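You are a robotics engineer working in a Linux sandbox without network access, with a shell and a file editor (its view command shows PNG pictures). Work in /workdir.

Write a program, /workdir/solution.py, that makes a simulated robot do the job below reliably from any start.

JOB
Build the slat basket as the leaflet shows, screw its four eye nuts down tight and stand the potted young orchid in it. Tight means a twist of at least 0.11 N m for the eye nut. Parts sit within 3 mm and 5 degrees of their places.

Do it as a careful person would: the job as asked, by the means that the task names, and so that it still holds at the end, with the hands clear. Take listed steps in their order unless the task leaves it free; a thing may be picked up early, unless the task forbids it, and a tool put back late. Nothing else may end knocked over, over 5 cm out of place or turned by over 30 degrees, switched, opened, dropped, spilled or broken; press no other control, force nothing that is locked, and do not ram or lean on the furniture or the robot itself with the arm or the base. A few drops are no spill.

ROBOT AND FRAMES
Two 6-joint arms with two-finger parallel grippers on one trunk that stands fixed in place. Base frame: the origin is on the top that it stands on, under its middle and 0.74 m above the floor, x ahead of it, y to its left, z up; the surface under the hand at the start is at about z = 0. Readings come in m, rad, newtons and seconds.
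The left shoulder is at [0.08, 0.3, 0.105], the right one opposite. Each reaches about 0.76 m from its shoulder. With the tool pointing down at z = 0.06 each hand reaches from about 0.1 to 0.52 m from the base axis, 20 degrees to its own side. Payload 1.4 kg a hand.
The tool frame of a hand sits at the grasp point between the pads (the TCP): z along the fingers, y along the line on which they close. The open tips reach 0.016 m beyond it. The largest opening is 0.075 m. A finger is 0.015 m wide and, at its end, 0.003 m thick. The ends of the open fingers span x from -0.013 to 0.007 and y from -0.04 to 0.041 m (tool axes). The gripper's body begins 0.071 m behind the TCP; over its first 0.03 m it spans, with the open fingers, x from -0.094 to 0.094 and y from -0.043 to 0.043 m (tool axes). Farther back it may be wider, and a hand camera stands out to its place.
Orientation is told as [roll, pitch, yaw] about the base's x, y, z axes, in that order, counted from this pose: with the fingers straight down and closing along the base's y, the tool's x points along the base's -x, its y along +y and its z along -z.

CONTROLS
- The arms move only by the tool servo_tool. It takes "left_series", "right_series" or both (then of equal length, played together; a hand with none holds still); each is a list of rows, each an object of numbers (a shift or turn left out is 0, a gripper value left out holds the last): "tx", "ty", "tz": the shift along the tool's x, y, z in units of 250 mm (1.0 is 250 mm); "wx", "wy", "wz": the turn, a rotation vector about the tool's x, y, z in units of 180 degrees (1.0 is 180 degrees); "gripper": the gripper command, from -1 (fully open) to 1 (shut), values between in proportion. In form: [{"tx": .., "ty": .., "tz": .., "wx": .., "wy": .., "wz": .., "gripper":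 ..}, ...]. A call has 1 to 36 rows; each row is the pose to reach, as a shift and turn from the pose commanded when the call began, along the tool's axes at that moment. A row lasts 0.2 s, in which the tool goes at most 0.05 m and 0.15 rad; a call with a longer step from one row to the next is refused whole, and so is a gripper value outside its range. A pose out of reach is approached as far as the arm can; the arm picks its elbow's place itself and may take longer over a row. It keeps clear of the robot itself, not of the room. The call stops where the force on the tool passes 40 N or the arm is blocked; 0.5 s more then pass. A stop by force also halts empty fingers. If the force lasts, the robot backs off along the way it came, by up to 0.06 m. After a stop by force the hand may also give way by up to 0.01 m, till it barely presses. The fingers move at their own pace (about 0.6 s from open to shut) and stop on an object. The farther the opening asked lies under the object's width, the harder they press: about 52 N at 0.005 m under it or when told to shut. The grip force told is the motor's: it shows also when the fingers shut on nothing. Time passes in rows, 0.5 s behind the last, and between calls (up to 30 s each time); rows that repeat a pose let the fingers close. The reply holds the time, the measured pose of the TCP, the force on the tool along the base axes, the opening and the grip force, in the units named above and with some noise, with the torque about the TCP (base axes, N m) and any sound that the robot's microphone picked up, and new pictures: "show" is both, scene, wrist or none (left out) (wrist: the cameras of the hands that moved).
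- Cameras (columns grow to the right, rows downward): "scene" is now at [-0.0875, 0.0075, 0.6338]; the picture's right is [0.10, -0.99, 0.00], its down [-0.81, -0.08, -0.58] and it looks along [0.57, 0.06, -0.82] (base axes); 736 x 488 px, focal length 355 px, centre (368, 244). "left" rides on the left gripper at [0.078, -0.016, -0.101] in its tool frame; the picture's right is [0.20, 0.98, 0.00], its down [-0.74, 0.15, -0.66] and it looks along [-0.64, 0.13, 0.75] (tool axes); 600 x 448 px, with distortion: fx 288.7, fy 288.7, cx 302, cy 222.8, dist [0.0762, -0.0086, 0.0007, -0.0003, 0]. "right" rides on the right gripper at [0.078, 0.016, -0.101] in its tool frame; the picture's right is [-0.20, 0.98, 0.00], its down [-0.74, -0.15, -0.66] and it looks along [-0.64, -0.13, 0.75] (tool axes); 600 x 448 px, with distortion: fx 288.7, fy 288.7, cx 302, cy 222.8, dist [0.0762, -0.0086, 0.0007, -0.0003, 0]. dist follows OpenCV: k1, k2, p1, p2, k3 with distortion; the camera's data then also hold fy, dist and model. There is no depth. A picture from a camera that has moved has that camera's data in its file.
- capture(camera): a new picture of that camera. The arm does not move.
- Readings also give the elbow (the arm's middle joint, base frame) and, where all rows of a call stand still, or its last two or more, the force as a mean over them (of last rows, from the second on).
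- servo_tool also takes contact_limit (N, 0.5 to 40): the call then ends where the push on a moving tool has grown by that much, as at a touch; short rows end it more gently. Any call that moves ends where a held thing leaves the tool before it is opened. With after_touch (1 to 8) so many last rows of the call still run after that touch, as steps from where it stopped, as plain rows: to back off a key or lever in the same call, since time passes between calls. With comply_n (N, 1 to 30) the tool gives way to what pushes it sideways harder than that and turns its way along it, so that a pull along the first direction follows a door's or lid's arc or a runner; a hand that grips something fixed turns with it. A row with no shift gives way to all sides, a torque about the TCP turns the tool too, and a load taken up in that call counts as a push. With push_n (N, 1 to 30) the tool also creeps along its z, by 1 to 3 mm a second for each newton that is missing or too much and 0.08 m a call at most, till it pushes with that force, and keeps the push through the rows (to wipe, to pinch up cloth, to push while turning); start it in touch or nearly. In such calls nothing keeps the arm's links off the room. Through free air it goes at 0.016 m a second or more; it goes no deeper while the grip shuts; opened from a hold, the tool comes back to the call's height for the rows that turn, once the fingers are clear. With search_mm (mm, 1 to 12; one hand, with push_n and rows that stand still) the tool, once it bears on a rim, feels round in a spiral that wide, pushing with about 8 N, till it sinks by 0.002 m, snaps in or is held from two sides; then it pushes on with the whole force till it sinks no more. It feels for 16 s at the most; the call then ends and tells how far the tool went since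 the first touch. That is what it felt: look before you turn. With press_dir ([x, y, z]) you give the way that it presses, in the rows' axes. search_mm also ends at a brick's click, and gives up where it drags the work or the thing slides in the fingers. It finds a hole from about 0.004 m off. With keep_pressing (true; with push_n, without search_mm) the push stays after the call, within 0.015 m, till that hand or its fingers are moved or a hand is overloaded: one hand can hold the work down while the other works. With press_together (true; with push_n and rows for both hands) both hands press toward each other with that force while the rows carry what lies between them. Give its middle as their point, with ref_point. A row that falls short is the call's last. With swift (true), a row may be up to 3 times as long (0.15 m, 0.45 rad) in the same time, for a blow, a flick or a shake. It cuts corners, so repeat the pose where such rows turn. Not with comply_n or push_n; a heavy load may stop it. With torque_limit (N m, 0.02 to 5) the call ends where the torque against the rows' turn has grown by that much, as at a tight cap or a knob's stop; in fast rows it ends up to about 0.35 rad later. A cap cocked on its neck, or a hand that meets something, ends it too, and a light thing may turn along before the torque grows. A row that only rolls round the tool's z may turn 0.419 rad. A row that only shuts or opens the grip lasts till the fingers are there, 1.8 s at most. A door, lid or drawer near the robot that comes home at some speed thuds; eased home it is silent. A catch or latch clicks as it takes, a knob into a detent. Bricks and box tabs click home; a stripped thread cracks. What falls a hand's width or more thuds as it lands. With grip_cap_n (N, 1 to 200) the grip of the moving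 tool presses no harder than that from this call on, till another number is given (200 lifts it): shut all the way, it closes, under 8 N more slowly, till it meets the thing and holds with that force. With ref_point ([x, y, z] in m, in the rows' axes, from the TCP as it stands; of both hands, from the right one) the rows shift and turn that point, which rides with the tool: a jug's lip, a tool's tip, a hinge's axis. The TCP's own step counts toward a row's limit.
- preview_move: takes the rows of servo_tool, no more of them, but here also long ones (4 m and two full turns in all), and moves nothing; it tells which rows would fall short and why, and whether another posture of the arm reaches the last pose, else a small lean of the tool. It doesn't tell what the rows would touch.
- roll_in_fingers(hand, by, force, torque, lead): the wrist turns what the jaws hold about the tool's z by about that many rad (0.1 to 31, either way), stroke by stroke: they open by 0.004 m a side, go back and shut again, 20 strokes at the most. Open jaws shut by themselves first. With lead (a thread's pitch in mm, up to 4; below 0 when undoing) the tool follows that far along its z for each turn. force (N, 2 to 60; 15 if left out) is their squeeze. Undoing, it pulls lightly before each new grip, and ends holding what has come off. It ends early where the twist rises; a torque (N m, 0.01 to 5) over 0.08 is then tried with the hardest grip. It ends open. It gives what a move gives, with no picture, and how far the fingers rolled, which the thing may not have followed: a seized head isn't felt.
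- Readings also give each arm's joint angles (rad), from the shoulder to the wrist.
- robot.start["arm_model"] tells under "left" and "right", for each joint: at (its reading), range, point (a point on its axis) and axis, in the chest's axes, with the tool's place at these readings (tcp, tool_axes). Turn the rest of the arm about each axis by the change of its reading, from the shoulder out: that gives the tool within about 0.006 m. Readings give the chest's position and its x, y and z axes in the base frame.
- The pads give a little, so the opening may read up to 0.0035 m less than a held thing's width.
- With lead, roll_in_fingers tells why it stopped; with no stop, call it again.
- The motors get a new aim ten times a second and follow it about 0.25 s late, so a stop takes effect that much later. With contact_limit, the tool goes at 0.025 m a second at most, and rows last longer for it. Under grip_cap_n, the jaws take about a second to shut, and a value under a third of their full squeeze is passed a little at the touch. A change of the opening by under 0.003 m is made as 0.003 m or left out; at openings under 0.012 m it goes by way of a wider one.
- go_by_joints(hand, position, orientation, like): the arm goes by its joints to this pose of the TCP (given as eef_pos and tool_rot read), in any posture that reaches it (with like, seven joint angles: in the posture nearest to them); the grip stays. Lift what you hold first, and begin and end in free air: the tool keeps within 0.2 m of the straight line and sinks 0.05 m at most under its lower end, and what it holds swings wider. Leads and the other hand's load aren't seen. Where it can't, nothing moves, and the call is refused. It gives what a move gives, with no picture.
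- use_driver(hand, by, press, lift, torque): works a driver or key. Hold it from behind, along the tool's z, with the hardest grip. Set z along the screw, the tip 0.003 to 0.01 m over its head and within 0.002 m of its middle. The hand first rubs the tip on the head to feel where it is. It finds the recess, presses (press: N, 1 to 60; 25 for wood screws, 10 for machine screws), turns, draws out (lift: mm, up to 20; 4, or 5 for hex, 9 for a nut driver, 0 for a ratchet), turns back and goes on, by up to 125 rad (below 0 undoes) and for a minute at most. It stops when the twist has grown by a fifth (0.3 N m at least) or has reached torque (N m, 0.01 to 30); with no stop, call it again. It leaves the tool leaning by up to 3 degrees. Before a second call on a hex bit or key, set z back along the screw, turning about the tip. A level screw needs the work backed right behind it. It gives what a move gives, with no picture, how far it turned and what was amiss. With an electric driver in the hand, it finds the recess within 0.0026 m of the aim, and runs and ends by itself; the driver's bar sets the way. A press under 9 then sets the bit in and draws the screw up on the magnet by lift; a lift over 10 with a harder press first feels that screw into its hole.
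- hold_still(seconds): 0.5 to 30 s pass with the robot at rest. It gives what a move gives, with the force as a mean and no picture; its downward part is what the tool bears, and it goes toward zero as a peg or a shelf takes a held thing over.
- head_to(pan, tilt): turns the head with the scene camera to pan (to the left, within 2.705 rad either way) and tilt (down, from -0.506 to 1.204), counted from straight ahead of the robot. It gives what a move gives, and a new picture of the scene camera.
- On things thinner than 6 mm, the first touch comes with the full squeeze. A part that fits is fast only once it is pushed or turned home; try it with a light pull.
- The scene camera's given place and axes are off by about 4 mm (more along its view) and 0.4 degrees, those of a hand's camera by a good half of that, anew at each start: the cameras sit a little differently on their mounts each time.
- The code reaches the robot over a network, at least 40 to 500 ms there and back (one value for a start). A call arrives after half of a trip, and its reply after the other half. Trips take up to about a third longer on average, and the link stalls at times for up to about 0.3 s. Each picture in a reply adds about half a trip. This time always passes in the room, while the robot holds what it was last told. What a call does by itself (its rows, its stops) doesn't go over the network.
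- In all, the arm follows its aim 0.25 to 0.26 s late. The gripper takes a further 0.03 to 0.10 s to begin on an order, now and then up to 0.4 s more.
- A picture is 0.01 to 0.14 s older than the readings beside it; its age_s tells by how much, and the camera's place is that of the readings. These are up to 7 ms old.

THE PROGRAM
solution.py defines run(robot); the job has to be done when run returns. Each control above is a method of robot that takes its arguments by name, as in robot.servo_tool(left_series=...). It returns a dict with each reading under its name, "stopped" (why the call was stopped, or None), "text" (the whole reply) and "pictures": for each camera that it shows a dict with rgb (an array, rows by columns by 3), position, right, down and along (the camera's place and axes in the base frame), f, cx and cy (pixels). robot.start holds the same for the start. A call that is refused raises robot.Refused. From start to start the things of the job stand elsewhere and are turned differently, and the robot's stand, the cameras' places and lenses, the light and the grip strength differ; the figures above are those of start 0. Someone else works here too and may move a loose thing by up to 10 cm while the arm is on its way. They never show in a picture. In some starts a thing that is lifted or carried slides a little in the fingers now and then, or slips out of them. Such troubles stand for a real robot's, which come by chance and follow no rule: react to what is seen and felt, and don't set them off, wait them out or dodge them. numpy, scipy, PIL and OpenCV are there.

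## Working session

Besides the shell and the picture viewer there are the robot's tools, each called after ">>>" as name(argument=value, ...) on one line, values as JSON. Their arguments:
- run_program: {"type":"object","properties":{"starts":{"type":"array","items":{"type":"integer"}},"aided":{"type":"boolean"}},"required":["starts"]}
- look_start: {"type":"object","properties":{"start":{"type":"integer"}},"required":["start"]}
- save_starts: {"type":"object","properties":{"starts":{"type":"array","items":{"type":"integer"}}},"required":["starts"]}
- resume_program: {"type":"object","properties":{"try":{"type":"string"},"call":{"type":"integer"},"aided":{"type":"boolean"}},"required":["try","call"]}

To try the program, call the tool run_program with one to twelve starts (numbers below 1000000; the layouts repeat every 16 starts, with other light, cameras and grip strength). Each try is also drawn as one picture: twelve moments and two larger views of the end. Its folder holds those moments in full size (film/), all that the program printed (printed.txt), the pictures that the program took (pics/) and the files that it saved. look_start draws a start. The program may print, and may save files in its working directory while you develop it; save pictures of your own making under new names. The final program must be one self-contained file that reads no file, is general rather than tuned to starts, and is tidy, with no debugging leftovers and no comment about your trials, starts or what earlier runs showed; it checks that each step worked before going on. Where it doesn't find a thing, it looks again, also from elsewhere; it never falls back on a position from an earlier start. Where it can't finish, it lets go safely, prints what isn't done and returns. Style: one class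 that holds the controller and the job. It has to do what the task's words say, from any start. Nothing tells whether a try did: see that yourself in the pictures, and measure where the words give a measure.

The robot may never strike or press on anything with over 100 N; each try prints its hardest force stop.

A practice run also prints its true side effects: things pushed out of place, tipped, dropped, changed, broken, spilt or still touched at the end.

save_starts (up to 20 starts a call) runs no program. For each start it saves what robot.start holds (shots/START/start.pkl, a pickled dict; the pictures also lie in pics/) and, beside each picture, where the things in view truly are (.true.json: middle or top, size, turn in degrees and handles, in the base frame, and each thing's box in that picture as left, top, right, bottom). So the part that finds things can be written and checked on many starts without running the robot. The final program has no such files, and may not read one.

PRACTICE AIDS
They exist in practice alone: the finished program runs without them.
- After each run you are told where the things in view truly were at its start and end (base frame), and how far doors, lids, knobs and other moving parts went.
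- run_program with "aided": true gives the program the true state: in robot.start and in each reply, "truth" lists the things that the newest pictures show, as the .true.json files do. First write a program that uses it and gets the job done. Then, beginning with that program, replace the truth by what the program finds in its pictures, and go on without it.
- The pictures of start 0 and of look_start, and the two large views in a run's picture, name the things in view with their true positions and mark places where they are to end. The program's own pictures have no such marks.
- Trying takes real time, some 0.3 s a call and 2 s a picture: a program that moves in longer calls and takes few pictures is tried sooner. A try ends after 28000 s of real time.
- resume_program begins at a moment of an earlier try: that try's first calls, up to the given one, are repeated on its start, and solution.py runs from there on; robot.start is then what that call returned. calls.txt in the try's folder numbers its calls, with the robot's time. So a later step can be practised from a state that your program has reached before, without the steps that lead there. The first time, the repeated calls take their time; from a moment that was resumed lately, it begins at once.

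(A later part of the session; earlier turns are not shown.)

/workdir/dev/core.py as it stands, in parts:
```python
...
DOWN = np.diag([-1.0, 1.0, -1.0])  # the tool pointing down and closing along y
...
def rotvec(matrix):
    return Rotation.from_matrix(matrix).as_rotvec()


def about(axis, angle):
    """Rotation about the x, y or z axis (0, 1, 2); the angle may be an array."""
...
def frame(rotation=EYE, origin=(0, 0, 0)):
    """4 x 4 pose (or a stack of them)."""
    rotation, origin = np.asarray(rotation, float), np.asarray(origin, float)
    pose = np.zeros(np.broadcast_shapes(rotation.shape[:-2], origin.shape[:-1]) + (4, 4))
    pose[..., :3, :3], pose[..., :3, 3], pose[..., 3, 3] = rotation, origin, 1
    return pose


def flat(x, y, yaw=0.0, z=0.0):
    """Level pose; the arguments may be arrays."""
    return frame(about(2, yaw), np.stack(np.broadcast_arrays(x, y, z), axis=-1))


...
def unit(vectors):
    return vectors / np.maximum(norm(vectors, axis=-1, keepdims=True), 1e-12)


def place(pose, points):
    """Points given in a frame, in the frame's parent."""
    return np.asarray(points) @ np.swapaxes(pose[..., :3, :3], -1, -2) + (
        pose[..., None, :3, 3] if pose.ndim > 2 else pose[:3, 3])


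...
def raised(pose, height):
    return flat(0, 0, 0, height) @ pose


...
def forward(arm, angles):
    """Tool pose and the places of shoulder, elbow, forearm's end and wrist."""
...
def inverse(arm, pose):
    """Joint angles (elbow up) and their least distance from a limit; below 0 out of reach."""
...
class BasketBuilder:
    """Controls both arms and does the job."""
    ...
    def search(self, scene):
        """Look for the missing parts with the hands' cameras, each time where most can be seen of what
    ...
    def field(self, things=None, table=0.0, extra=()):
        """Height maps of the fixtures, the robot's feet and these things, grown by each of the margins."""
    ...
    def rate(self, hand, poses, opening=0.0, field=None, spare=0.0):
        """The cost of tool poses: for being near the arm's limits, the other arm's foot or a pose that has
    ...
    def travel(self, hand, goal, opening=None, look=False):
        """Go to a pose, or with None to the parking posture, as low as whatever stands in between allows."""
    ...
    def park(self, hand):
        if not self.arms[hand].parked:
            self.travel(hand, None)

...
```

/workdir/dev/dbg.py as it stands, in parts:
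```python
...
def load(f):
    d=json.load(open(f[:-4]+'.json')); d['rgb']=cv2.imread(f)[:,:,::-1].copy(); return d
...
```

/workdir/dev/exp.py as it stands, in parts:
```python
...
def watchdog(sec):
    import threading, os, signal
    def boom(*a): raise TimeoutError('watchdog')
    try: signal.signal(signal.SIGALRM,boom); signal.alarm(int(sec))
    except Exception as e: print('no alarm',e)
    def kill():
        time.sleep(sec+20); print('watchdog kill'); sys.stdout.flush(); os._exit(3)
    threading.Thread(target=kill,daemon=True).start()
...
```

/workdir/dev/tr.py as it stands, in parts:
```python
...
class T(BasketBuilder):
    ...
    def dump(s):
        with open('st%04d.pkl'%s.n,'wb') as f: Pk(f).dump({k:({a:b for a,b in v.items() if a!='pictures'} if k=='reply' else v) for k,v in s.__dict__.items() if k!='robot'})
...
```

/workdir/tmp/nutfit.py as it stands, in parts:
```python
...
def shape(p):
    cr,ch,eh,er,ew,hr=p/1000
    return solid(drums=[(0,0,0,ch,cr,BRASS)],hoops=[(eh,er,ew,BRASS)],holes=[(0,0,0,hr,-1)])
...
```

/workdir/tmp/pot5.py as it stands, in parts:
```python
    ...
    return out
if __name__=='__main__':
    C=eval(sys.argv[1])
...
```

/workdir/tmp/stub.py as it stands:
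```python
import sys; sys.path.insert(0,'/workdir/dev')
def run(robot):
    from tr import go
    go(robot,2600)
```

```bash
cd /workdir; cat dev/x1.py; for f in runs/029_start0 runs/029_start1; do ls $f | head -20 | tr '\n' ' '; echo; head -c 1500 $f/printed.txt; echo; done; cat dev/exp.py
```

```text
from tr import *
def go1(robot):
    watchdog(400); s=BasketBuilder(robot); s.park('left'); s.park('right'); h='right'; arm=s.arms[h]; rng=np.random.default_rng(0); D=[]
    s.travel(h,flat(0.3,-0.08,0.7,0.16)@frame(about(1,-0.4)@DOWN),0.045)
    n=6000; x,y,z,yaw,tilt=rng.uniform((0.08,0.0,0.02,-np.pi,-0.5),(0.26,0.3,0.1,np.pi,0.9),(n,5)).T
    P=flat(x,y,yaw,z)@frame(about(1,-tilt)@DOWN); P=P[inverse(arm,P)[1]>0.08][:450]
    for p in P:
        st=inv(arm.aim)@p; v=np.r_[st[:3,3]/0.25,rotvec(st[:3,:3])/np.pi]
        try: t=robot.preview_move(right_series=[dict(zip(('tx','ty','tz','wx','wy','wz'),v.tolist()))])['text']
        except robot.Refused as e: t='REF '+str(e)
        D.append((p,t))
    pickle.dump((D,s.reply['left_joint angles']),open('prev.pkl','wb')); print(len(D))
calls.txt film film.png pics prev.pkl printed.txt solution.py 
500 ['stopped', 'text', 'every row is in reach', 'pictures']

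calls.txt film film.png pics prev.pkl printed.txt solution.py 
500 ['stopped', 'text', 'every row is in reach', 'pictures']

from dbg import *
import time, sys
def watchdog(sec):
    import threading, os, signal
    def boom(*a): raise TimeoutError('watchdog')
    try: signal.signal(signal.SIGALRM,boom); signal.alarm(int(sec))
    except Exception as e: print('no alarm',e)
    def kill():
        time.sleep(sec+20); print('watchdog kill'); sys.stdout.flush(); os._exit(3)
    threading.Thread(target=kill,daemon=True).start()
def down(x,y,z,yaw=0,tilt=0): return frame(about(2,yaw)@about(1,-tilt)@DOWN,(x,y,z))
class X(BasketBuilder):
    n=0
    def call(self,control,**kw):
        r=super().call(control,**kw); self.n+=1
        if r.get('truth'): self.truth=r['truth']
        with open('log.pkl','ab') as f: pickle.dump((self.n,control,{k:v for k,v in kw.items() if 'series' not in k},r),f)
        return r
    def say(s,h,tag=''):
        L=s.reply; std=('time_s','left_','right_','chest','head pan')
        ex=[l for l in L['text'].split('\n') if not l.startswith(std) and 'joints allow' not in l]
        e=offset(s.arms[h].aim,s.read_pose(h))
        print(s.n,tag,'tool',(s.tool(h)[:3,3]*1000).round(1),'err',np.degrees(e[:3]).round(1),(e[3:]*1000).round(1),'F',L[h+'_force'],'T',L[h+'_wrist_torque'],'w',L[h+'_grip_width'],L[h+'_gripper_force'],'t',L['time_s'],ex or '')
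    def tr(s,name): return [(t['centre'],t['yaw'],t['tilt'],{k:v for k,v in t.items() if k not in('name','centre','yaw','tilt','size','foot_top_z')}) for t in s.truth if name in t['name']]
    def dump(s,name): pickle.dump({k:v for k,v in s.__dict__.items() if k not in('robot','reply')},open(name,'wb'))
    @classmethod
    def resume(cls,robot,name):
        s=cls.__new__(cls); s.__dict__.update(pickle.load(open(name,'rb'))); s.robot=robot; s.reply=robot.start; return s
def readlog(f):
    out=[]
    with open(f,'rb') as g:
        for _ in range(100000):
            try: out.append(pickle.load(g))
            except EOFError: break
    return out
def quickcal(s,h):
    arm=s.arms[h]; t=[t for t in s.robot.start['truth'] if 'floor' in t['name']][0]
    if s.basket.pose is None: s.basket_stands_at(flat(*t['centre'][:2],np.radians(t['yaw'])),0.002,0.02)
    B=s.basket.pose; bs=basket_shape(); az=np.arctan2(*(B[:2,3]-arm.base[:2])[::-1])
    for yaw,tilt,back,z in[(0,0.2,-0.03,0.16),(1.2,0.0,-0.02,0.14),(0,0.6,0.02,0.15),(-1.2,0.0,-0.02,0.14),(0,0,-0.02,0.14)]:
        g=down(B[0,3]-back*np.cos(az+yaw),B[1,3]-back*np.sin(az+yaw),z,az+yaw,tilt)
        if inverse(arm,g)[1]<0.03: continue
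        s.move(h,g,pace=1,look=True,opening=0.075,free=True)
        v=s.look(h); fit=locate(v,bs,s.basket.pose,s.seen_doubt(v,B)+spread(0,0.02,0.004,0))
        if fit: s.calibrate(v,fit)
def best(arm,poses): return max(poses,key=lambda g:inverse(arm,g)[1]-0.1*abs(inverse(arm,g)[0][5]))
def pr(tag,e): print('   ',tag,np.degrees(e[:3]).round(2),(e[3:]*1000).round(2))
def pickslat(s,h,t):
    arm=s.arms[h]; sh=slat_shape(DARK if 'dark' in t['name'] else PALE); S=flat(*t['centre'][:2],np.radians(t['yaw']),0.0075)
    rel=frame(DOWN,(0.002,0,0.0115))
    S=max([S,S@flat(0,0,np.pi)],key=lambda S:-abs(inverse(arm,S@rel)[0][5]))
    s.move(h,raised(S@rel,0.105),pace=1,opening=0.04,free=True)
    for z in(0.04,):
        s.move(h,raised(S@rel,z),pace=0.7,look=True,free=True); v=s.look(h)
        fit=locate(v,sh,S,s.seen_doubt(v,S)+spread(0.002,0.03,0.004,0.001)); print(show(fit)); pr('slat',offset(S,fit.pose)); S=fit.pose
    s.move(h,S@rel,pace=0.3,wait=1); s.say(h,'down')
    s.servo(h,[arm.aim]*4,opening=0); s.say(h,'shut')
    held=inv(s.tool(h))@S
    s.move(h,raised(S@rel,0.105),pace=0.6,look=True,free=True); s.say(h,'up'); v=s.look(h)
    fit=locate(v,sh,v.tool@held,toolcov(v,[0.006,0.03,0.015,0.003,0.0015,0.002]),rough=False); print(show(fit)); held=inv(v.tool)@fit.pose; pr('held',offset(inv(rel),held))
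    cv2.imwrite('held%d.png'%s.n,draw(v,[(sh,fit.pose)]))
    return sh,held
def placeslat(s,h,sh,held,layer,side,err=(0,0,0)):
    arm=s.arms[h]; B=s.basket.pose; bs=basket_shape(s.basket.seats)
    seat=max([seat_pose(layer,side),seat_pose(layer,side)@flat(0,0,np.pi)],key=lambda S:-abs(inverse(arm,B@S@inv(held))[0][5]))
    over=lambda z: flat(*err)@frame(seat[:3,:3],(*seat[:2,3],z+0.0075))
    s.move(h,B@over(0.108)@inv(held),pace=1,free=True)
    for k in range(2):
        s.move(h,B@over(0.101)@inv(held),pace=0.3,look=True,wait=1); s.say(h,'over'); v=s.look(h)
        f=locate(v,sh,v.tool@held,spread(0.01,0.01,0.001,0.001),rough=False); pr('held '+show(f),offset(v.tool@held,f.pose)); held=inv(v.tool)@f.pose
        g=locate(v,bs,B,s.seen_doubt(v,B)+spread(0,0.005,0.001,0),others=[(sh,f.pose)],rough=False); pr('basket '+show(g),offset(B,g.pose)); B=g.pose
        print('    holes off',(place(inv(B)@f.pose,[[-0.052,0,-0.0075],[0.052,0,-0.0075]])-place(seat,[[-0.052,0,0],[0.052,0,0]])*[1,1,0]).round(4).ravel()*1000)
    cv2.imwrite('over%d.png'%s.n,draw(v,[(sh,f.pose),(bs,B)]))
    ok=s.move(h,B@over(0.088)@inv(held),pace=0.05,contact_limit=8); s.say(h,'on')
    ok=s.move(h,B@over(seat[2,3]-0.0075+0.002)@inv(held),pace=0.2,contact_limit=10,look=True); s.say(h,'down')
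    s.servo(h,[arm.aim]*3,opening=0.03); s.say(h,'open')
    s.move(h,B@over(0.115)@inv(held),pace=0.6,look=True); s.say(h,'up'); print(s.tr('floor'),[t for t in s.tr(' slat') if t[0][2]>0.02])
    s.basket.seats.append((layer,side))
def quiet(): sys.stdout=open('out.txt','w',buffering=1)
def lying(x,y,yaw): return flat(x,y,yaw,0.006)@frame(about(0,np.radians(103)))@frame(EYE,(0,0,-0.0183))
NUT=nut_shape()
def seenut(s,h,t):
    arm=s.arms[h]; N=lying(*t['centre'][:2],np.radians(t['yaw']))
    def grasp(N,k): 
        c=place(N,[0,0,EYE_HEIGHT]); return down(*c,yaw_of(N)+k*np.pi/2)
    k=max((1,-1),key=lambda k:-abs(inverse(arm,grasp(N,k))[0][5]))
    s.move(h,raised(grasp(N,k),0.125),pace=1,opening=0.05,free=True)
    s.move(h,raised(grasp(N,k),0.04),pace=0.7,look=True,free=True); v=s.look(h)
    fit=locate(v,NUT,N,s.seen_doubt(v,N)+spread(0.01,0.05,0.004,0.001)); pr('nut '+show(fit),offset(N,fit.pose))
    return fit.pose,grasp(fit.pose,k)
def settle(s,h,goal,within=0.0006,tries=5,look=False,verbose=True):
    arm=s.arms[h]
    for k in range(tries):
        miss=offset(s.tool(h),goal)
        if verbose: pr('  miss',miss)
        if norm(miss[3:5])<within and abs(miss[5])<2*within and norm(miss[:3])<0.008: return True
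        s.servo(h,[nudge(arm.aim,miss)]*1)
    return False
def glide(s,h,goal,pace,wait=0,**kw):
    arm=s.arms[h]; trim=offset(s.read_pose(h),arm.aim); aim=arm.aim
    arm.aim=s.read_pose(h); rows=s.rows_along(h,s.line(h,goal)[0],pace); arm.aim=aim
    rows=[nudge(r,trim) for r in rows]
    return s.servo(h,rows+rows[-1:]*wait,**kw)
def placeslat2(s,h,sh,held,layer,side):
    arm=s.arms[h]; B=s.basket.pose; bs=basket_shape(s.basket.seats)
    seat=max([seat_pose(layer,side),seat_pose(layer,side)@flat(0,0,np.pi)],key=lambda S:-abs(inverse(arm,B@S@inv(held))[0][5]))
    over=lambda z: frame(seat[:3,:3],(*seat[:2,3],z+0.0075))
    s.move(h,B@over(0.110)@inv(held),pace=1,free=True)
    def see():
        nonlocal held,B
        v=s.look(h)
        f=locate(v,sh,v.tool@held,toolcov(v,[0.002,0.02,0.01,0.002,0.001,0.001]),rough=False); held=inv(v.tool)@f.pose
        g=locate(v,bs,B,s.seen_doubt(v,B)+spread(0,0.005,0.001,0),others=[(sh,f.pose)],rough=False); pr('basket '+show(g),offset(B,g.pose)); B=g.pose
        print('    holes off',(place(inv(B)@f.pose,[[-0.052,0,-0.0075],[0.052,0,-0.0075]])-place(seat,[[-0.052,0,0],[0.052,0,0]])*[1,1,0]).round(4).ravel()*1000)
    s.move(h,B@over(0.103)@inv(held),pace=0.3,look=True,wait=1); s.say(h,'over'); see()
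    glide(s,h,B@over(0.0995)@inv(held),pace=0.1)
    for attempt in range(8):
        miss=offset(s.tool(h),B@over(0.0985)@inv(held)); pr('miss',miss); miss[5]=max(miss[5],0) if attempt else 0
        if attempt or norm(miss[3:5])>0.0005: s.servo(h,[nudge(arm.aim,miss)])
        ok=glide(s,h,B@over(0.086)@inv(held),pace=0.1,contact_limit=5,look=True); s.say(h,'on'); see()
        if ok: break
    else: raise RuntimeError('no')
    ok=s.move(h,B@over(seat[2,3]-0.0075+0.001)@inv(held),pace=0.2,contact_limit=10,look=True); s.say(h,'down')
    s.servo(h,[arm.aim]*3,opening=0.03); s.say(h,'open')
    s.move(h,B@over(0.115)@inv(held),pace=0.6,look=True); s.say(h,'up'); print(s.tr('floor'),[t for t in s.tr(' slat') if t[0][2]>0.02])
    s.basket.seats.append((layer,side)); s.basket.pose=flat(*B[:2,3],yaw_of(B))
def pickslat2(s,h,xy):
    for k in range(3):
        s.call('capture',camera='scene')
        T=[t for t in s.truth if t['name'].endswith(' slat') and t['centre'][2]<0.012]
        name=getattr(s,'want')
        T=[t for t in T if name in t['name']]
        t=min(T,key=lambda t:np.hypot(t['centre'][0]-xy[0],t['centre'][1]-xy[1])) if T else None
        if t is None or (k==0 and np.hypot(t['centre'][0]-xy[0],t['centre'][1]-xy[1])>0.03):
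            t=min(json.load(open('/workdir/shots/9/pics/000_scene.true.json'))['things'],key=lambda t:np.hypot(t['centre'][0]-xy[0],t['centre'][1]-xy[1]))
        print('pick',t['centre'],t['yaw'])
        try: return pickslat(s,h,t)
        except AttributeError: print('missed'); s.move(h,raised(s.tool(h),0.125-s.tool(h)[2,3]),opening=0.04,look=True); xy=min([t for t in s.truth if name+' slat' in t['name'] and t['centre'][2]<0.012],key=lambda t:np.hypot(t['centre'][0]-xy[0],t['centre'][1]-xy[1]))['centre']; s.miss=xy
def nutgrip(flip,ang,deep=0.0): return frame(about(0,ang)@about(2,flip*np.pi/2)@DOWN,(0,0,EYE_HEIGHT))@frame(EYE,(-0.001,0,-deep))
def jmove(s,h,goal,pace=1,**kw):
    arm=s.arms[h]; a,m=inverse(arm,goal); assert m>0,('reach',a,m)
    rows=s.rows_along(h,np.linspace(s.angles(h),a,6),pace); return s.servo(h,rows,**kw)
def seeheld(s,h,sh,held,tag='',cov=spread(0.03,0.03,0.002,0.002),rough=False):
    v=s.look(h); f=locate(v,sh,v.tool@held,cov,rough=rough)
    cv2.imwrite('v%03d_%s.png'%(s.n,tag),draw(v,[(sh,f.pose if f else v.tool@held)],text=tag+' '+show(f)))
    if not f: print('    NOT SEEN',tag); return held
    pr(tag+' '+show(f),offset(v.tool@held,f.pose)); return inv(v.tool)@f.pose
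def seeat(s,h,sh,N,tag='',cov=spread(0.01,0.05,0.004,0.001),others=()):
    v=s.look(h); f=locate(v,sh,N,s.seen_doubt(v,N)+cov,others)
    cv2.imwrite('v%03d_%s.png'%(s.n,tag),draw(v,[(sh,f.pose if f else N)],text=tag+' '+show(f)))
    if not f: print('    NOT SEEN',tag); return N
    pr(tag+' '+show(f),offset(N,f.pose)); return f.pose
def back(G,d): return G@frame(EYE,(0,0,-d))
def standnut(s,h,t,spot=(0.33,0.38)):
    arm=s.arms[h]
    N,G=seenut(s,h,t)
    G=G@frame(EYE,(-0.001,0,-0.014))
    s.move(h,G,pace=0.2,wait=1); s.say(h,'down')
    s.servo(h,[arm.aim]*4,opening=0); s.say(h,'shut'); held=inv(s.tool(h))@N; assert s.opening(h)>0.02
    s.move(h,raised(G,0.12),pace=0.7,look=True); held=seeheld(s,h,NUT,held,'held'); assert s.opening(h)>0.02
    N=max([lying(*spot,np.radians(a)) for a in(10,190)],key=lambda N:inverse(arm,N@inv(held))[1])
    jmove(s,h,raised(N@inv(held),0.12)); s.move(h,raised(N@inv(held),0.002),pace=0.4,wait=1); s.say(h,'put')
    s.servo(h,[arm.aim]*3,opening=0.045); s.move(h,raised(s.tool(h),0.06),look=True); print(s.tr('nut'))
    N=seeat(s,h,NUT,N,'lying')
    ang=np.radians(-63)
    flip=max((1,-1),key=lambda f:inverse(arm,N@nutgrip(f,ang,0.012))[1])
    rel=nutgrip(flip,ang,0.012)
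    jmove(s,h,raised(N@rel,0.08),opening=0.045); s.move(h,back(N@rel,0.035),look=True,wait=1,free=True); N=seeat(s,h,NUT,N,'tilted')
    s.move(h,N@rel,pace=0.2,wait=1); s.say(h,'down')
    s.servo(h,[arm.aim]*4,opening=0,look=True); s.say(h,'shut'); held=inv(s.tool(h))@N; held=seeheld(s,h,NUT,held,'held'); assert s.opening(h)>0.02
    s.move(h,raised(s.tool(h),0.05),pace=0.5,look=True); held=seeheld(s,h,NUT,held,'held'); print(s.tr('nut'))
    def stand(yaw): 
        P=flat(*spot,yaw)@frame(about(0,np.radians(14))); return raised(P,COLLAR/2*np.sin(np.radians(14)))
    S=max([stand(yaw_of(N)+a) for a in np.radians(np.arange(-60,61,10))],key=lambda S:inverse(arm,S@inv(held))[1]); print(inverse(arm,S@inv(held)))
    s.move(h,raised(S@inv(held),0.05),pace=1); s.move(h,raised(S@inv(held),0.006),pace=0.4,look=True,wait=1); s.say(h,'above'); print(s.tr('nut')); held=seeheld(s,h,NUT,held,'held')
    s.move(h,raised(S@inv(held),-0.005),pace=0.03,contact_limit=3,look=True); s.say(h,'touch'); print(s.tr('nut'),(s.tool(h)@held)[:3,3])
    s.servo(h,[arm.aim]*3,opening=0.045,look=True); print(s.tr('nut'))
    s.move(h,back(s.tool(h),0.04),pace=0.4,look=True); print(s.tr('nut'))
    N=seeat(s,h,NUT,flat(*S[:2,3],yaw_of(S)),'standing',spread(0.003,0.1,0.005,0.001))
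    s.move(h,raised(s.tool(h),0.05),pace=0.8)
    return N
def takenut(s,h,N):
    arm=s.arms[h]
    rel=frame(DOWN,(0,0,EYE_HEIGHT+0.007))@frame(EYE,(0,0,0))
    N=max([N,N@flat(0,0,np.pi)],key=lambda N:-abs(inverse(arm,N@rel)[0][5]))
    jmove(s,h,raised(N@rel,0.07),opening=0.03); s.move(h,raised(N@rel,0.035),look=True,wait=1,free=True); N=seeat(s,h,NUT,N,'top',spread(0.003,0.05,0.003,0.001))
    s.move(h,N@rel,pace=0.2,wait=1); settle(s,h,N@rel,0.0008,3); s.say(h,'down')
    s.servo(h,[arm.aim]*5,opening=0,look=True); s.say(h,'shut'); held=inv(s.tool(h))@N; held=seeheld(s,h,NUT,held,'held'); assert s.opening(h)>0.002
    s.move(h,raised(s.tool(h),0.11),pace=0.6,look=True); held=seeheld(s,h,NUT,held,'held'); print(s.tr('nut')); pr('rel',offset(inv(rel),held))
    return held
def ontorod(s,h,held,rod,roll=-1.6):
    arm=s.arms[h]; B=s.basket.pose; bs=basket_shape(s.basket.seats)
    yaw=min(np.radians(np.arange(0,360,3)),key=lambda a:abs(inverse(arm,B@flat(*RODS[rod],a,0.1)@inv(held))[0][5]-roll))
    over=lambda z:B@flat(*RODS[rod],yaw,z)@inv(held)
    jmove(s,h,over(0.112),free=True)
    def see():
        nonlocal held,B
        held=seeheld(s,h,NUT,held,'held',spread(0.02,0.02,0.001,0.001)); v=s.look(h)
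        B=seeat(s,h,bs,B,'basket',spread(0,0.005,0.001,0),others=[(NUT,v.tool@held)])
        print('    nut off',(inv(B)@v.tool@held)[:3,3].round(4)*1000-np.r_[RODS[rod]*1000,0], np.degrees(tilt_of(inv(B)@v.tool@held)))
    s.move(h,over(0.103),pace=0.3,look=True,wait=1); see(); settle(s,h,over(0.101),0.0005); see(); settle(s,h,over(0.101),0.0005)
    glide(s,h,over(0.088),pace=0.05,contact_limit=4,look=True); s.say(h,'on'); see(); print(s.tr('nut'))
    s.basket.pose=flat(*B[:2,3],yaw_of(B))
    return held
def rollby(s,h,ang,sink=0,step=0.3,**kw):
    arm=s.arms[h]; n=int(np.ceil(abs(ang)/step))
    return s.servo(h,[arm.aim@frame(about(2,ang*k/n),(0,0,sink*k/n)) for k in range(1,n+1)],**kw)
def ringgrip(flip,tilt):
    # lying nut frame -> tool; flip -1: camera toward collar (back low)
    R=about(0,np.radians(tilt-103))@about(2,flip*np.pi/2)@DOWN
    at=np.array([-0.0045 if flip<0 else 0.005,0,0.0135])
    return frame(R,EYE_HEIGHT*UP-R@at)
def ontable(N): return lying(*place(N,[0,0,0.0185])[:2],yaw_of(N))
def standnut2(s,h,t,spot=(0.41,0.41)):
    arm=s.arms[h]
    N,G=seenut(s,h,t)
    G=G@frame(EYE,(0,0,-0.0135))
    s.move(h,G,pace=0.2,wait=1); s.say(h,'down')
    s.servo(h,[arm.aim]*4,opening=0); s.say(h,'shut'); held=inv(s.tool(h))@N; assert s.opening(h)>0.02
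    s.move(h,raised(G,0.12),pace=0.7,look=True); held=seeheld(s,h,NUT,held,'held'); assert s.opening(h)>0.02
    N=max([lying(*spot,np.radians(a)) for a in(5,195)],key=lambda N:inverse(arm,N@inv(held))[1])
    jmove(s,h,raised(N@inv(held),0.12)); s.move(h,raised(N@inv(held),0.001),pace=0.4,wait=1); s.say(h,'put')
    s.servo(h,[arm.aim]*3,opening=0.045); s.move(h,raised(s.tool(h),0.06),look=True); print(s.tr('nut'))
    N=seeat(s,h,NUT,N,'lying'); N=ontable(N)
    flip,tilt=max(((1,47),(-1,33)),key=lambda f:inverse(arm,N@ringgrip(*f))[1]); rel=ringgrip(flip,tilt); print(flip,tilt,(N@rel).round(3))
    jmove(s,h,raised(N@rel,0.04),opening=0.045); s.move(h,raised(N@rel,0.025),look=True,wait=1,free=True); N=seeat(s,h,NUT,N,'tilted',spread(0.003,0.05,0.004,0.0003))
    s.move(h,raised(N@rel,0.005),pace=0.3,wait=1); settle(s,h,raised(N@rel,0.005),0.001,2)
    glide(s,h,raised(N@rel,-0.003),pace=0.05,contact_limit=3); s.say(h,'down'); pr('at',offset(N@rel,s.tool(h)))
    s.servo(h,[arm.aim]*4,opening=0,look=True); s.say(h,'shut'); held=inv(s.tool(h))@N; held=seeheld(s,h,NUT,held,'held'); assert 0.028>s.opening(h)>0.02
    s.move(h,raised(s.tool(h),0.035),pace=0.5,look=True); held=seeheld(s,h,NUT,held,'held'); print(s.tr('nut')); assert 0.028>s.opening(h)>0.02
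    def stand(yaw): 
        P=flat(*spot,yaw)@frame(about(0,np.radians(17))); return raised(P,COLLAR/2*np.sin(np.radians(17)))
    S=max([stand(yaw_of(N)+a) for a in np.radians([-30,-15,0])],key=lambda S:inverse(arm,raised(S@inv(held),0.04))[1]); print(inverse(arm,S@inv(held)))
    s.move(h,raised(S@inv(held),0.03),pace=1); s.move(h,raised(S@inv(held),0.006),pace=0.4,look=True,wait=1); s.say(h,'above'); print(s.tr('nut')); held=seeheld(s,h,NUT,held,'held')
    s.move(h,raised(S@inv(held),-0.005),pace=0.03,contact_limit=3,look=True); s.say(h,'touch'); print(s.tr('nut'),(s.tool(h)@held)[:3,3])
    s.servo(h,[arm.aim]*3,opening=0.045,look=True); print(s.tr('nut'))
    s.move(h,back(s.tool(h),0.04),pace=0.4,look=True); print(s.tr('nut')); assert s.tr('nut')[-1][2]<5 or any(t[2]<5 for t in s.tr('nut'))
    N=seeat(s,h,NUT,flat(*S[:2,3],yaw_of(S)),'standing',spread(0.003,0.1,0.005,0.001))
    s.move(h,raised(s.tool(h),0.05),pace=0.8)
    return N
def motorpose(s,h,poses):
    arm=s.arms[h]; return forward(arm,s.motor_angles(h,inverse(arm,np.array(poses))[0]))[0]
def raw(s,h,poses,grips,look=False,**kw):
    arm=s.arms[h]; rows=[]
    for step,g in zip(inv(arm.aim)@np.array(poses),grips):
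        values=np.r_[step[:3,3]/0.25,rotvec(step[:3,:3])/np.pi]
        rows.append(dict(zip(('tx','ty','tz','wx','wy','wz'),values.tolist())))
        if g is not None: rows[-1]['gripper']=float(1-2*g/WIDEST)
    r=s.call('servo_tool',**{h+'_series':rows},show='wrist' if look else 'none',**kw)
    arm.aim=s.read_pose(h) if r['stopped'] else poses[-1]
    return not r['stopped']

def toolcov(v,sig):
    R=np.kron(np.eye(2),v.tool[:3,:3]); return R@np.diag(np.square(sig))@R.T
```

```bash
cd /workdir; python3 - <<'E'
import pickle,re,collections
for r in('029_start0','029_start1'):
    D=pickle.load(open('runs/%s/prev.pkl'%r,'rb')); D=D[0] if isinstance(D,tuple) else D
    c=collections.Counter(re.sub(r'[0-9.]+','#',d[-1])[:330] for d in D)
    for k,v in c.most_common(4): print(v,repr(k))
E
grep -n "def " dev/dbg.py | head -20
```

```text
375 'every row is in reach'
36 "left hand would fall short: row # (row #: the arm would meet the robot's body; short by # m and # rad; no clear posture reaches the last pose from here)"
20 'left hand would fall short: row # (row #: joint # at its end (# is at the shoulder); short by # m and # rad; another posture of the arm reaches the last pose)'
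16 "left hand would fall short: row # (row #: the arm would meet the robot's body; short by # m and # rad; no clear posture reaches the last pose from here; it does with the tool turned by [-#, #, -#] rad about the base axes)"
379 'every row is in reach'
37 "left hand would fall short: row # (row #: the arm would meet the robot's body; short by # m and # rad; no clear posture reaches the last pose from here)"
13 'left hand would fall short: row # (row #: joint # at its end (# is at the shoulder); short by # m and # rad; another posture of the arm reaches the last pose)'
13 "left hand would fall short: row # (row #: the arm would meet the robot's body; short by # m and # rad; another posture of the arm reaches the last pose)"
5:def load(f):
7:def draw(view,items,scale=2,box=None,text=None):
19:def grid(ims,cols,out='/workdir/tmp/o.png'):
23:def show(fit): return 'none' if fit is None else 'n%d e%.2f c%.2f s%.1f'%(fit.count,fit.edges,fit.colour,fit.surprise)
```

```bash
cd /workdir; cat > dev/x3.py <<'E'
from tr import *
def go3(robot):
    watchdog(330); t0=time.time(); s=BasketBuilder(robot); s.park('left'); s.park('right'); D=[]
    rng=np.random.default_rng(int(1e4*abs(robot.start['left_force'][0])+1e4*abs(robot.start['left_eef_pos'][1])+1e3*abs(robot.start['right_force'][1])))
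    h='right'; arm=s.arms[h]
    s.travel(h,flat(0.3,-0.1,0.7,0.17)@frame(about(1,-0.2)@DOWN),0.036)
    centres=np.array([(0.06,-0.3),(0.06,-0.3),(0,0),(0.06,0.3)])
    for k in range(40000):
        if time.time()-t0>240: break
        which=len(D)%4
        c=centres[which]; b=rng.uniform(-2,2); out=np.array([np.cos(b),np.sin(b),0])
        z,yaw,tilt,lean=rng.uniform((0.012,-np.pi,-0.6,-0.3),(0.08,np.pi,0.85,0.3))
        P=flat(*(c[:,None]+out[:2,None]*np.linspace(0.21,0.05,27)),yaw,z)@frame(about(1,-tilt)@about(0,lean)@DOWN)
        a,m=inverse(arm,P); ok=np.cumprod(m>0.04).astype(bool)
        if ok.sum()<14: continue
        P,a=P[ok],a[ok]; a0=inverse(arm,arm.aim)[0]; au,mu=inverse(arm,raised(P[0],0.08))
        if mu<0.02: continue
        rows=np.concatenate([forward(arm,np.linspace(a0,au,9)[1:])[0],P]); st=inv(arm.aim)@rows
        V=np.c_[st[:,:3,3]/0.25,rotvec(st[:,:3,:3])/np.pi]
        try: t=robot.preview_move(right_series=[dict(zip(('tx','ty','tz','wx','wy','wz'),v.tolist())) for v in V])['text']
        except robot.Refused as e: t='REF '+str(e)
        D.append((which,P,t))
    pickle.dump((D,s.arms),open('prev.pkl','wb')); print(len(D))
E
cat > solution.py <<'E'
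import sys; sys.path.insert(0,'/workdir/dev')
def run(robot):
    from x3 import go3
    go3(robot)
E
```

```text
(no output)
```

>>> run_program(starts=[2,3], aided=true)

```text
start 2: the program ran to its end; ended at 113 s after 470 calls; force stops 0; side effects: none; picture: runs/046_start2/film.png
truly, at the start (base frame, m): slat basket floor middle [0.374, -0.171, 0.049], turned 87.0 degrees; dark slat middle [0.17, 0.088, 0.008], turned 175.0 degrees; dark slat middle [0.239, -0.022, 0.008], turned -139.0 degrees; pale slat middle [0.521, -0.565, 0.008], turned 150.0 degrees; pale slat middle [0.172, -0.21, 0.008], turned 94.0 degrees; dark slat middle [0.365, 0.136, 0.008], turned 148.0 degrees; dark slat middle [0.505, 0.045, 0.008], turned 81.0 degrees; pale slat middle [0.473, -0.46, 0.008], turned -178.0 degrees; pale slat middle [0.385, -0.38, 0.008], turned -11.0 degrees; potted young orchid middle [0.33, -0.56, 0.06], turned -160.0 degrees; eye nut middle [0.423, -0.009, 0.006], turned 55.0 degrees; eye nut middle [0.327, 0.041, 0.006], turned 9.0 degrees; eye nut middle [0.343, -0.305, 0.006], turned -101.0 degrees; eye nut middle [0.547, -0.405, 0.006], turned -115.0 degrees; blue mister middle [0.401, 0.262, 0.042], turned -90.0 degrees; blue mister middle [0.453, 0.318, 0.042], turned -90.0 degrees
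truly, at the end (base frame, m): slat basket floor middle [0.374, -0.171, 0.049], turned 87.0 degrees; dark slat middle [0.17, 0.088, 0.008], turned 175.0 degrees; dark slat middle [0.239, -0.022, 0.008], turned -139.0 degrees; pale slat middle [0.521, -0.565, 0.008], turned 150.0 degrees; pale slat middle [0.172, -0.21, 0.008], turned 94.0 degrees; dark slat middle [0.365, 0.136, 0.008], turned 148.0 degrees; dark slat middle [0.505, 0.045, 0.008], turned 81.0 degrees; pale slat middle [0.473, -0.46, 0.008], turned -178.0 degrees; pale slat middle [0.385, -0.38, 0.008], turned -11.0 degrees; eye nut middle [0.423, -0.009, 0.006], turned 55.0 degrees; eye nut middle [0.327, 0.041, 0.006], turned 9.0 degrees; eye nut middle [0.343, -0.305, 0.006], turned -101.0 degrees; eye nut middle [0.547, -0.405, 0.006], turned -115.0 degrees; slat basket leaflet middle [0.644, -0.15, 0.133], turned -90.0 degrees; white blanking plug middle [0.297, 0.262, 0.021], turned -90.0 degrees; red dripper middle [0.349, 0.262, 0.027], turned -90.0 degrees
467

start 3: the program ran to its end; ended at 128 s after 452 calls; force stops 0; side effects: none; picture: runs/046_start3/film.png
truly, at the start (base frame, m): slat basket floor middle [0.431, 0.081, 0.049], turned -138.0 degrees; dark slat middle [0.334, 0.272, 0.008], turned 38.0 degrees; dark slat middle [0.465, 0.303, 0.008], turned 81.0 degrees; pale slat middle [0.365, -0.315, 0.008], turned -73.0 degrees; pale slat middle [0.38, -0.14, 0.008], turned -88.0 degrees; dark slat middle [0.215, 0.034, 0.008], turned -27.0 degrees; dark slat middle [0.192, 0.228, 0.008], turned -68.0 degrees; pale slat middle [0.443, -0.178, 0.008], turned -90.0 degrees; pale slat middle [0.493, -0.147, 0.008], turned -103.0 degrees; potted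 young orchid middle [0.222, -0.324, 0.06], turned -70.0 degrees; eye nut middle [0.185, 0.12, 0.006], turned -133.0 degrees; eye nut middle [0.314, -0.065, 0.006], turned -114.0 degrees; eye nut middle [0.264, -0.156, 0.006], turned -93.0 degrees; eye nut middle [0.151, -0.195, 0.006], turned 165.0 degrees; blue mister middle [0.401, 0.462, 0.042], turned -90.0 degrees; blue mister middle [0.453, 0.462, 0.042], turned -90.0 degrees
truly, at the end (base frame, m): slat basket floor middle [0.431, 0.081, 0.049], turned -138.0 degrees; dark slat middle [0.334, 0.272, 0.008], turned 38.0 degrees; dark slat middle [0.465, 0.303, 0.008], turned 81.0 degrees; pale slat middle [0.365, -0.315, 0.008], turned -73.0 degrees; pale slat middle [0.38, -0.14, 0.008], turned -88.0 degrees; dark slat middle [0.215, 0.034, 0.008], turned -27.0 degrees; dark slat middle [0.192, 0.228, 0.008], turned -68.0 degrees; pale slat middle [0.443, -0.178, 0.008], turned -90.0 degrees; pale slat middle [0.493, -0.147, 0.008], turned -103.0 degrees; potted young orchid middle [0.222, -0.324, 0.06], turned -70.0 degrees; eye nut middle [0.185, 0.12, 0.006], turned -133.0 degrees; eye nut middle [0.314, -0.065, 0.006], turned -114.0 degrees; eye nut middle [0.264, -0.156, 0.006], turned -93.0 degrees; eye nut middle [0.151, -0.195, 0.006], turned 165.0 degrees; slat basket leaflet middle [0.646, 0.04, 0.133], turned -91.0 degrees
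449
```

```bash
cd /workdir; cp tmp/stub.py solution.py; cat > tmp/pv.py <<'E'
import sys,re,collections; sys.path.insert(0,'dev')
from tr import *
D=[]
for r in('046_start2','046_start3'):
    d,arms=pickle.load(open('runs/%s/prev.pkl'%r,'rb')); D+=d
arm=arms['right']
def parse():
    out=[]
    for w,P,t in D:
        if t.startswith('REF'): continue
        m=re.search(r'row (\d+): ([^;]*); short by ([0-9.]+) m and ([0-9.]+) rad',t)
        if not m: out.append((w,P,None,'ok',0)); continue
        out.append((w,P,int(m[1])-9,m[2],float(m[3])))
    return out
if __name__=='__main__':
    c=collections.Counter(re.sub(r'[0-9.]+','#',d[-1])[:200] for d in D)
    for k,v in c.most_common(6): print(v,repr(k))
    print([d[2][:300] for d in D[:3]])
    print(collections.Counter((w,None if k is None else k>0,why[:28]) for w,P,k,why,s in parse()))
E
python3 tmp/pv.py
```

```text
61 "right hand would fall short: row #, #, #, #, #, #, #, #, #, #, #, #, # (row #: the arm would meet the robot's body; short by # m and # rad; no clear posture reaches the last pose from here)"
50 "right hand would fall short: row #, #, #, #, #, #, #, #, #, # (row #: the arm would meet the robot's body; short by # m and # rad; no clear posture reaches the last pose from here)"
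48 "right hand would fall short: row #, #, #, #, #, #, # (row #: the arm would meet the robot's body; short by # m and # rad; no clear posture reaches the last pose from here)"
46 "right hand would fall short: row #, #, #, #, #, #, #, # (row #: the arm would meet the robot's body; short by # m and # rad; no clear posture reaches the last pose from here)"
46 "right hand would fall short: row #, #, #, #, #, #, #, #, #, #, # (row #: the arm would meet the robot's body; short by # m and # rad; no clear posture reaches the last pose from here)"
46 "right hand would fall short: row #, #, #, #, #, #, #, #, #, #, #, #, #, # (row #: the arm would meet the robot's body; short by # m and # rad; no clear posture reaches the last pose from here)"
["right hand would fall short: row 20, 21, 22, 23, 24, 25, 26, 27, 28, 29, 30, 31, 32 (row 20: the arm would meet the robot's body; short by 0.006 m and 0.0 rad; no clear posture reaches the last pose from here)", "right hand would fall short: row 18, 19, 20, 21, 22, 23, 24, 25, 26, 27, 28, 29, 30, 31, 32, 33, 34 (row 18: the arm would meet the robot's body; short by 0.009 m and 0.0 rad; no clear posture reaches the last pose from here)", "right hand would fall short: row 9, 10, 11, 12, 13, 14, 15, 16, 17, 18, 19, 20, 21, 22, 23, 24, 25, 26, 27, 28, 29, 30, 31, 32, 33, 34, 35 (row 9: the arm would meet the robot's body; short by 0.05 m and 0.0 rad; no clear posture reaches the last pose from here)"]
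Counter({(1, True, 'the arm would meet the robot'): 195, (0, True, 'the arm would meet the robot'): 171, (2, True, 'the arm would meet the robot'): 149, (3, True, 'the arm would meet the robot'): 116, (2, False, 'the arm would meet the robot'): 60, (3, True, 'the arm would meet the other'): 57, (3, False, 'the arm would meet the robot'): 48, (0, False, 'the arm would meet the robot'): 34, (0, False, 'joint 6 at its end (1 is at '): 18, (1, False, 'the arm would meet the robot'): 17, (1, False, 'joint 6 at its end (1 is at '): 12, (2, None, 'ok'): 10, (2, False, 'the arm would meet the other'): 7, (3, None, 'ok'): 7, (0, False, 'joint 4 at its end (1 is at '): 3, (1, None, 'ok'): 2, (0, False, 'joint 4, 6 at its end (1 is '): 2, (1, False, 'joint 4, 6 at its end (1 is '): 2, (2, False, 'joint 4, 6 at its end (1 is '): 2, (0, None, 'ok'): 2, (1, False, 'joint 4 at its end (1 is at '): 1, (2, False, 'joint 4 at its end (1 is at '): 1})
```

```bash
cd /workdir; cat > tmp/pv2.py <<'E'
from pv import *
C=np.array([(0.06,-0.3),(0.06,-0.3),(0,0),(0.06,0.3)])
B={k:[] for k in range(4)}
for w,P,k,why,sh in parse():
    if k is None or k<1 or 'meet' not in why or sh>0.016: continue
    out=unit(P[0,:3,3]-P[-1,:3,3]); p=P[k].copy(); p[:3,3]+=out*sh; B[w if w else 1].append((p,'other' in why))
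if __name__=='__main__':
  for w in (1,2,3):
    P=np.array([b[0] for b in B[w]]); oth=np.array([b[1] for b in B[w]]); a=inverse(arm,P)[0]; tool,J=forward(arm,a)
    pts=place(P,np.vstack([PALM]+[(FINGER_EDGES+[0,0.018,0])*[1,sd,1] for sd in(-1,1)]))
    r=norm(pts[...,:2]-C[w],axis=-1); rt=norm(P[:,:2,3]-C[w],axis=1)
    rl=np.where(pts[...,2]<0.16,r,9).min(1)
    print(w,len(P),'tcp r',np.percentile(rt,[0,5,25,50,75,95,100]).round(3),'low-part r',np.percentile(rl,[0,5,25,50,75,95,100]).round(3))
    s=BasketBuilder.__new__(BasketBuilder); s.arms=arms; s.idle=0; s.fixtures=np.zeros(GRID.shape[:2],np.float32)
    cost=s.rate('right',P,0.036,s.field([])); print('  my cost at boundary',np.percentile(cost,[0,5,25,50,75,95]).round(1))
    import matplotlib
E
cd tmp; sed -i "s#sys.path.insert(0,'dev')#sys.path.insert(0,'/workdir/dev')#; s#'runs/#'/workdir/runs/#" pv.py; sed -i '/import matplotlib/d' pv2.py; python3 pv2.py
```

```text
1 366 tcp r [0.069 0.096 0.118 0.133 0.15  0.188 0.207] low-part r [0.005 0.027 0.057 0.064 0.079 0.107 0.136]
  my cost at boundary [ 0.2  1.2  4.2 10.3 70.2 73.2]
2 149 tcp r [0.057 0.062 0.08  0.093 0.118 0.175 0.209] low-part r [0.001 0.01  0.02  0.029 0.036 0.051 0.111]
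  my cost at boundary [ 4.3 68.1 68.1 68.2 68.7 71.1]
3 173 tcp r [0.071 0.093 0.116 0.131 0.139 0.161 0.207] low-part r [0.041 0.048 0.059 0.071 0.089 0.106 0.145]
  my cost at boundary [ 0.3  5.7  9.3 15.5 72.2 86.7]
```

```bash
cd /workdir/tmp; cat > pv3.py <<'E'
from pv2 import *
def segd(p,a,b):
    ab=b-a; t=np.clip(((p-a)*ab).sum(-1)/np.maximum((ab*ab).sum(-1),1e-12),0,1); return norm(p-a-t[...,None]*ab,axis=-1)
def data(w,oth=False):
    P=np.array([b[0] for b in B[w] if b[1]==oth]); a=inverse(arm,P)[0]; return P,a,forward(arm,a)[1]
def model(x,P,J,c,K):
    H=x[:4*K].reshape(K,4); pts=place(P,H[:,:3]); top,ox,oy=x[4*K:4*K+3]
    d=segd(pts,np.array([c[0]+ox,c[1]+oy,0]),np.array([c[0]+ox,c[1]+oy,top]))-H[:,3]
    return d
if __name__=='__main__':
  rng=np.random.default_rng(0)
  for w in(1,3):
    P,a,J=data(w); 
    for K in(3,5):
        best=None
        for tr in range(8):
            H=np.c_[rng.uniform((-0.08,-0.03,-0.16),(0.08,0.03,0),(K,3)),np.full(K,0.08)]
            x0=np.r_[H.ravel(),0.1,0,0]
            f=lambda x:np.r_[model(x,P,J,C[w],K).min(1)/0.002,(x-x0)*2]
            r=least_squares(f,x0,loss='soft_l1',max_nfev=80)
            if best is None or r.cost<best.cost: best=r
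        d=model(best.x,P,J,C[w],K); e=d.min(1)
        print(w,K,len(P),'res mm',np.percentile(e*1000,[2,10,25,50,75,90,98]).round(1),np.bincount(d.argmin(1),minlength=K)); print(best.x[:4*K].reshape(K,4).round(3),best.x[4*K:].round(3))
E
timeout 500 python3 pv3.py
```

```text
1 3 366 res mm [-18.1 -12.2  -6.2   0.1   5.3  12.2  21.6] [ 73  30 263]
[[ 0.105  0.021 -0.068  0.082]
 [ 0.08   0.015 -0.136  0.099]
 [-0.024  0.    -0.064  0.142]] [ 0.068 -0.017  0.001]
1 5 366 res mm [-12.   -8.1  -4.9   0.3   4.2   8.7  18.5] [100   0  41  58 167]
[[ 0.096  0.02  -0.091  0.079]
 [-0.078 -0.008 -0.147  0.08 ]
 [ 0.615 -0.802  0.255  0.909]
 [ 0.414  1.838 -0.025  1.744]
 [-0.029 -0.001 -0.064  0.126]] [ 0.097 -0.006  0.001]
3 3 116 res mm [-12.4  -6.3  -2.4   0.1   2.2   4.4   7.4] [  1 100  15]
[[ 0.046  0.028 -0.134  0.087]
 [-0.001 -0.001 -0.014  0.074]
 [-0.037 -0.001 -0.112  0.124]] [ 0.038  0.002 -0.073]
3 5 116 res mm [-12.4  -5.8  -2.4   0.1   1.8   3.3   7.3] [ 1  3 11 32 69]
[[-0.002 -0.02  -0.045  0.064]
 [ 0.034  0.077 -0.117  0.072]
 [-0.04   0.    -0.108  0.119]
 [-0.002  0.016  0.006  0.054]
 [-0.002 -0.003 -0.021  0.076]] [ 0.041  0.003 -0.072]
```

```bash
cd /workdir; export W=330; echo 72; tmp/lg 045_start72 87 89 all | grep -v parts | tail -8; echo 79; tmp/lg 045_start79 380 391 all | grep -v -e parts -e find_basket | cut -c1-330 | head -40
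```

```text
72
  88  264.9     . R 3 {'contact_limit': 8} (583.3,-238.8,15.5 y160 t20) F [3.1, -0.7, 0.4] Tz 0.0 w 0.0355 
  88  264.9    < lower -0.0026 cpu 0.0
  89  266.6    . R 3 {'grip_cap_n': 200} (584.6,-238.7,16.6 y161 t20) F [-0.6, -0.2, -0.9] Tz 0.0 w 0.0149 
  89  266.6   !! Setback a pose is out of reach
  89  266.6 > put_down right
  89  266.6  > choose_spot right
  89  266.6  < choose_spot [pale slat (454.6,-231.9,0.0 y-175 t0) (454.6,-231.9,7.5 y-175 t0)] cpu 1.2
  89  266.6  > lay right (454.6,-231.9,7.5 y-175 t0)
79
 380  933.8   . L 2 {'swift': True} (221.1,100.6,120.6 y-169 t1) F [1.4, -1.3, 0.8] Tz 0.01 w 0.0377 
 380  933.8   > survey
 381  937.3     . L 14  (319.1,295.0,490.3 y169 t85) F [0.6, 0.2, -1.8] Tz -0.02 w 0.0377 
 382  938.4 > add nut
 382  938.4  > choose_grip [nut~(104.7,159.4,10.1 y-160 t77)]
 382  938.4  < choose_grip [left nut~(104.7,159.4,10.1 y-160 t77) 12] cpu 0.0
 382  938.4  > take left nut~(104.7,159.4,10.1 y-160 t77) 12
 383  945.8   . L 24  (104.7,176.6,62.5 y79 t30) F [1.2, -1.1, -0.6] Tz -0.04 w 0.0447 ["stopped in row 24 (left hand): the force on the tool passed its limit at 45 N (the readings are from after the stop) (hand on the robot's body); the commanded p"]
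 383  945.8   !! Setback the arm was stopped on its way
 383  945.8 > survey
 384  951.1   . L 23  (318.8,303.4,496.6 y167 t84) F [-0.8, -0.4, -0.6] Tz -0.01 w 0.0447 
 385  952.2 > add nut
 385  952.2  > choose_grip [nut~(104.7,159.4,10.1 y-160 t77)]
 385  952.2  < choose_grip [left nut~(104.7,159.4,10.1 y-160 t77) 2] cpu 0.0
 385  952.2  > take left nut~(104.7,159.4,10.1 y-160 t77) 2
 386  958.4   . L 21  (102.9,163.3,45.7 y109 t26) F [-1.4, -0.5, 2.7] Tz 0.0 w 0.0447 ['the left forearm leant on something, up to 16 N']
 386  958.4   sight nut n114 e0.80 c0.98 s1.2(104.4,160.4,11.2 y-157 t77) moved [-0.3  1.   1. ] TRUE d(1.3,2.7) z6.0 yaw-157 tilt103
 387  961.9   . L 3  (102.1,165.4,44.9 y113 t27) F [-1.4, -1.6, 4.3] Tz -0.03 w 0.0447 ['the left forearm leant on something, up to 21 N']
 387  961.9   sight nut n114 e0.75 c0.98 s0.5(103.3,161.6,11.3 y-157 t77) moved [-1.1  1.2  0.2] TRUE d(0.3,4.0) z6.0 yaw-157 tilt103
 388  964.9   . L 2  (101.6,165.0,42.9 y113 t26) F [-0.5, -2.1, 4.1] Tz 0.0 w 0.0447 ['the left forearm leant on something, up to 21 N']
 388  964.9   sight nut n114 e0.81 c0.98 s0.1(102.8,162.2,11.3 y-157 t77) moved [-0.5  0.7 -0. ] TRUE d(-0.1,4.7) z6.0 yaw-157 tilt103
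 389  967.6   . L 2  (101.4,164.6,42.4 y113 t26) F [0.0, -2.4, 4.2] Tz -0.04 w 0.0447 ["left hand out of reach, approached as far as the arm can: row 1 (row 1: the arm would meet the robot's body; short by 0.004 m and 0.017 rad)", 'the left forearm leant on something, up to 21 N']
 389  967.6   !! Setback the arm was stopped on its way
 389  967.6 > survey
 390  968.7   . L 21  (97.2,180.4,101.6 y114 t33) F [0.3, 1.1, -0.6] Tz 0.01 w 0.0447 ['left hand out of reach, approached as far as the arm can: row 2 (row 2: joint 4 at its end (1 is at the shoulder); short by 0.011 m and 0.0 rad)', 'the left forearm leant on something, up to 20 N']
 390  968.7   !! Setback the arm was stopped on its way
 390  968.7 > survey
 391  973.4   . L 20  (320.3,300.2,493.5 y179 t85) F [0.0, 1.2, 1.6] Tz 0.0 w 0.0447 
```

```bash
cd /workdir; export W=300; echo 83; tmp/lg 045_start83 316 321 all | grep -v -e parts -e find_basket | tail -16;  tmp/lg 045_start83 488 491 all | grep -v -e parts -e find_basket | tail -9
```

```text
83
 319  706.1    sight_load True [ 0. -0. -0.] [0.1 0.1 0.1]
 319  706.1    sight floor None moved [0. 0. 0.] TRUE d(-4.0,-19.0) z51.0 yaw86 tilt2
 319  706.1    sight floor n380 e0.78 c0.88 s52.2(240.3,34.2,4.3 y-94 t1) moved [ 2.4 15.3  4.3] TRUE d(-1.7,-3.8) z51.0 yaw86 tilt2
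 319  706.1   < compare [(240.3,34.2,4.3 y-94 t1) (52.2,-51.3,103.6 y79 t0)] cpu 1.6
 320  709.0   . R 3  (193.3,3.5,139.1 y-19 t1) F [0.2, -0.4, -1.8] Tz 0.0 w 0.0044 
 320  709.0   > compare right 0.0020
 320  709.0    sight_load True [-0. -0. -0.] [-0.  -0.1 -0. ]
 320  709.0    sight floor None moved [0. 0. 0.] TRUE d(-6.7,-19.8) z52.0 yaw82 tilt2
 320  709.0    sight floor None moved [0. 0. 0.] TRUE d(-6.7,-19.8) z52.0 yaw82 tilt2
 320  709.0    !! Setback the basket is not where it was seen
 320  709.0 > put_down right
 320  709.0  > choose_spot right
 320  709.0  < choose_spot [nut (338.9,-273.9,0.0 y-79 t0) (338.9,-273.9,0.0 y-79 t0)] cpu 0.2
 320  709.0  > lay right (338.9,-273.9,0.0 y-79 t0)
 321  713.8   . R 13  (346.2,-269.1,58.8 y-79 t1) F [0.5, -0.6, 0.9] Tz 0.02 w 0.0048 
 321  713.8   sight_load True [-0.  -0.1 -0.1] [2.9 0.8 2.2]
 488 1114.2     . L 15  (323.5,287.6,488.9 y173 t84) F [-0.6, 0.9, -1.2] Tz -0.05 w 0.038 
 489 1115.4 > add nut
 489 1115.4  > choose_grip [nut~(202.0,102.2,10.1 y-130 t77)]
 489 1115.4  < choose_grip [left nut~(202.0,102.2,10.1 y-130 t77) 0] cpu 0.0
 489 1115.4  > take left nut~(202.0,102.2,10.1 y-130 t77) 0
 490 1120.8   . L 15  (181.0,121.3,57.8 y140 t47) F [-0.2, 0.6, 6.2] Tz -0.08 w 0.0448 ["left hand out of reach, approached as far as the arm can: row 14 (row 14: the arm would meet the robot's body; short by 0.01 m and 0.0 rad)"]
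 490 1120.8   !! Setback the arm was stopped on its way
 490 1120.8 > survey
 491 1124.2   . L 13  (318.8,291.4,496.4 y-179 t85) F [1.1, 0.3, -1.8] Tz 0.01 w 0.0448 
```

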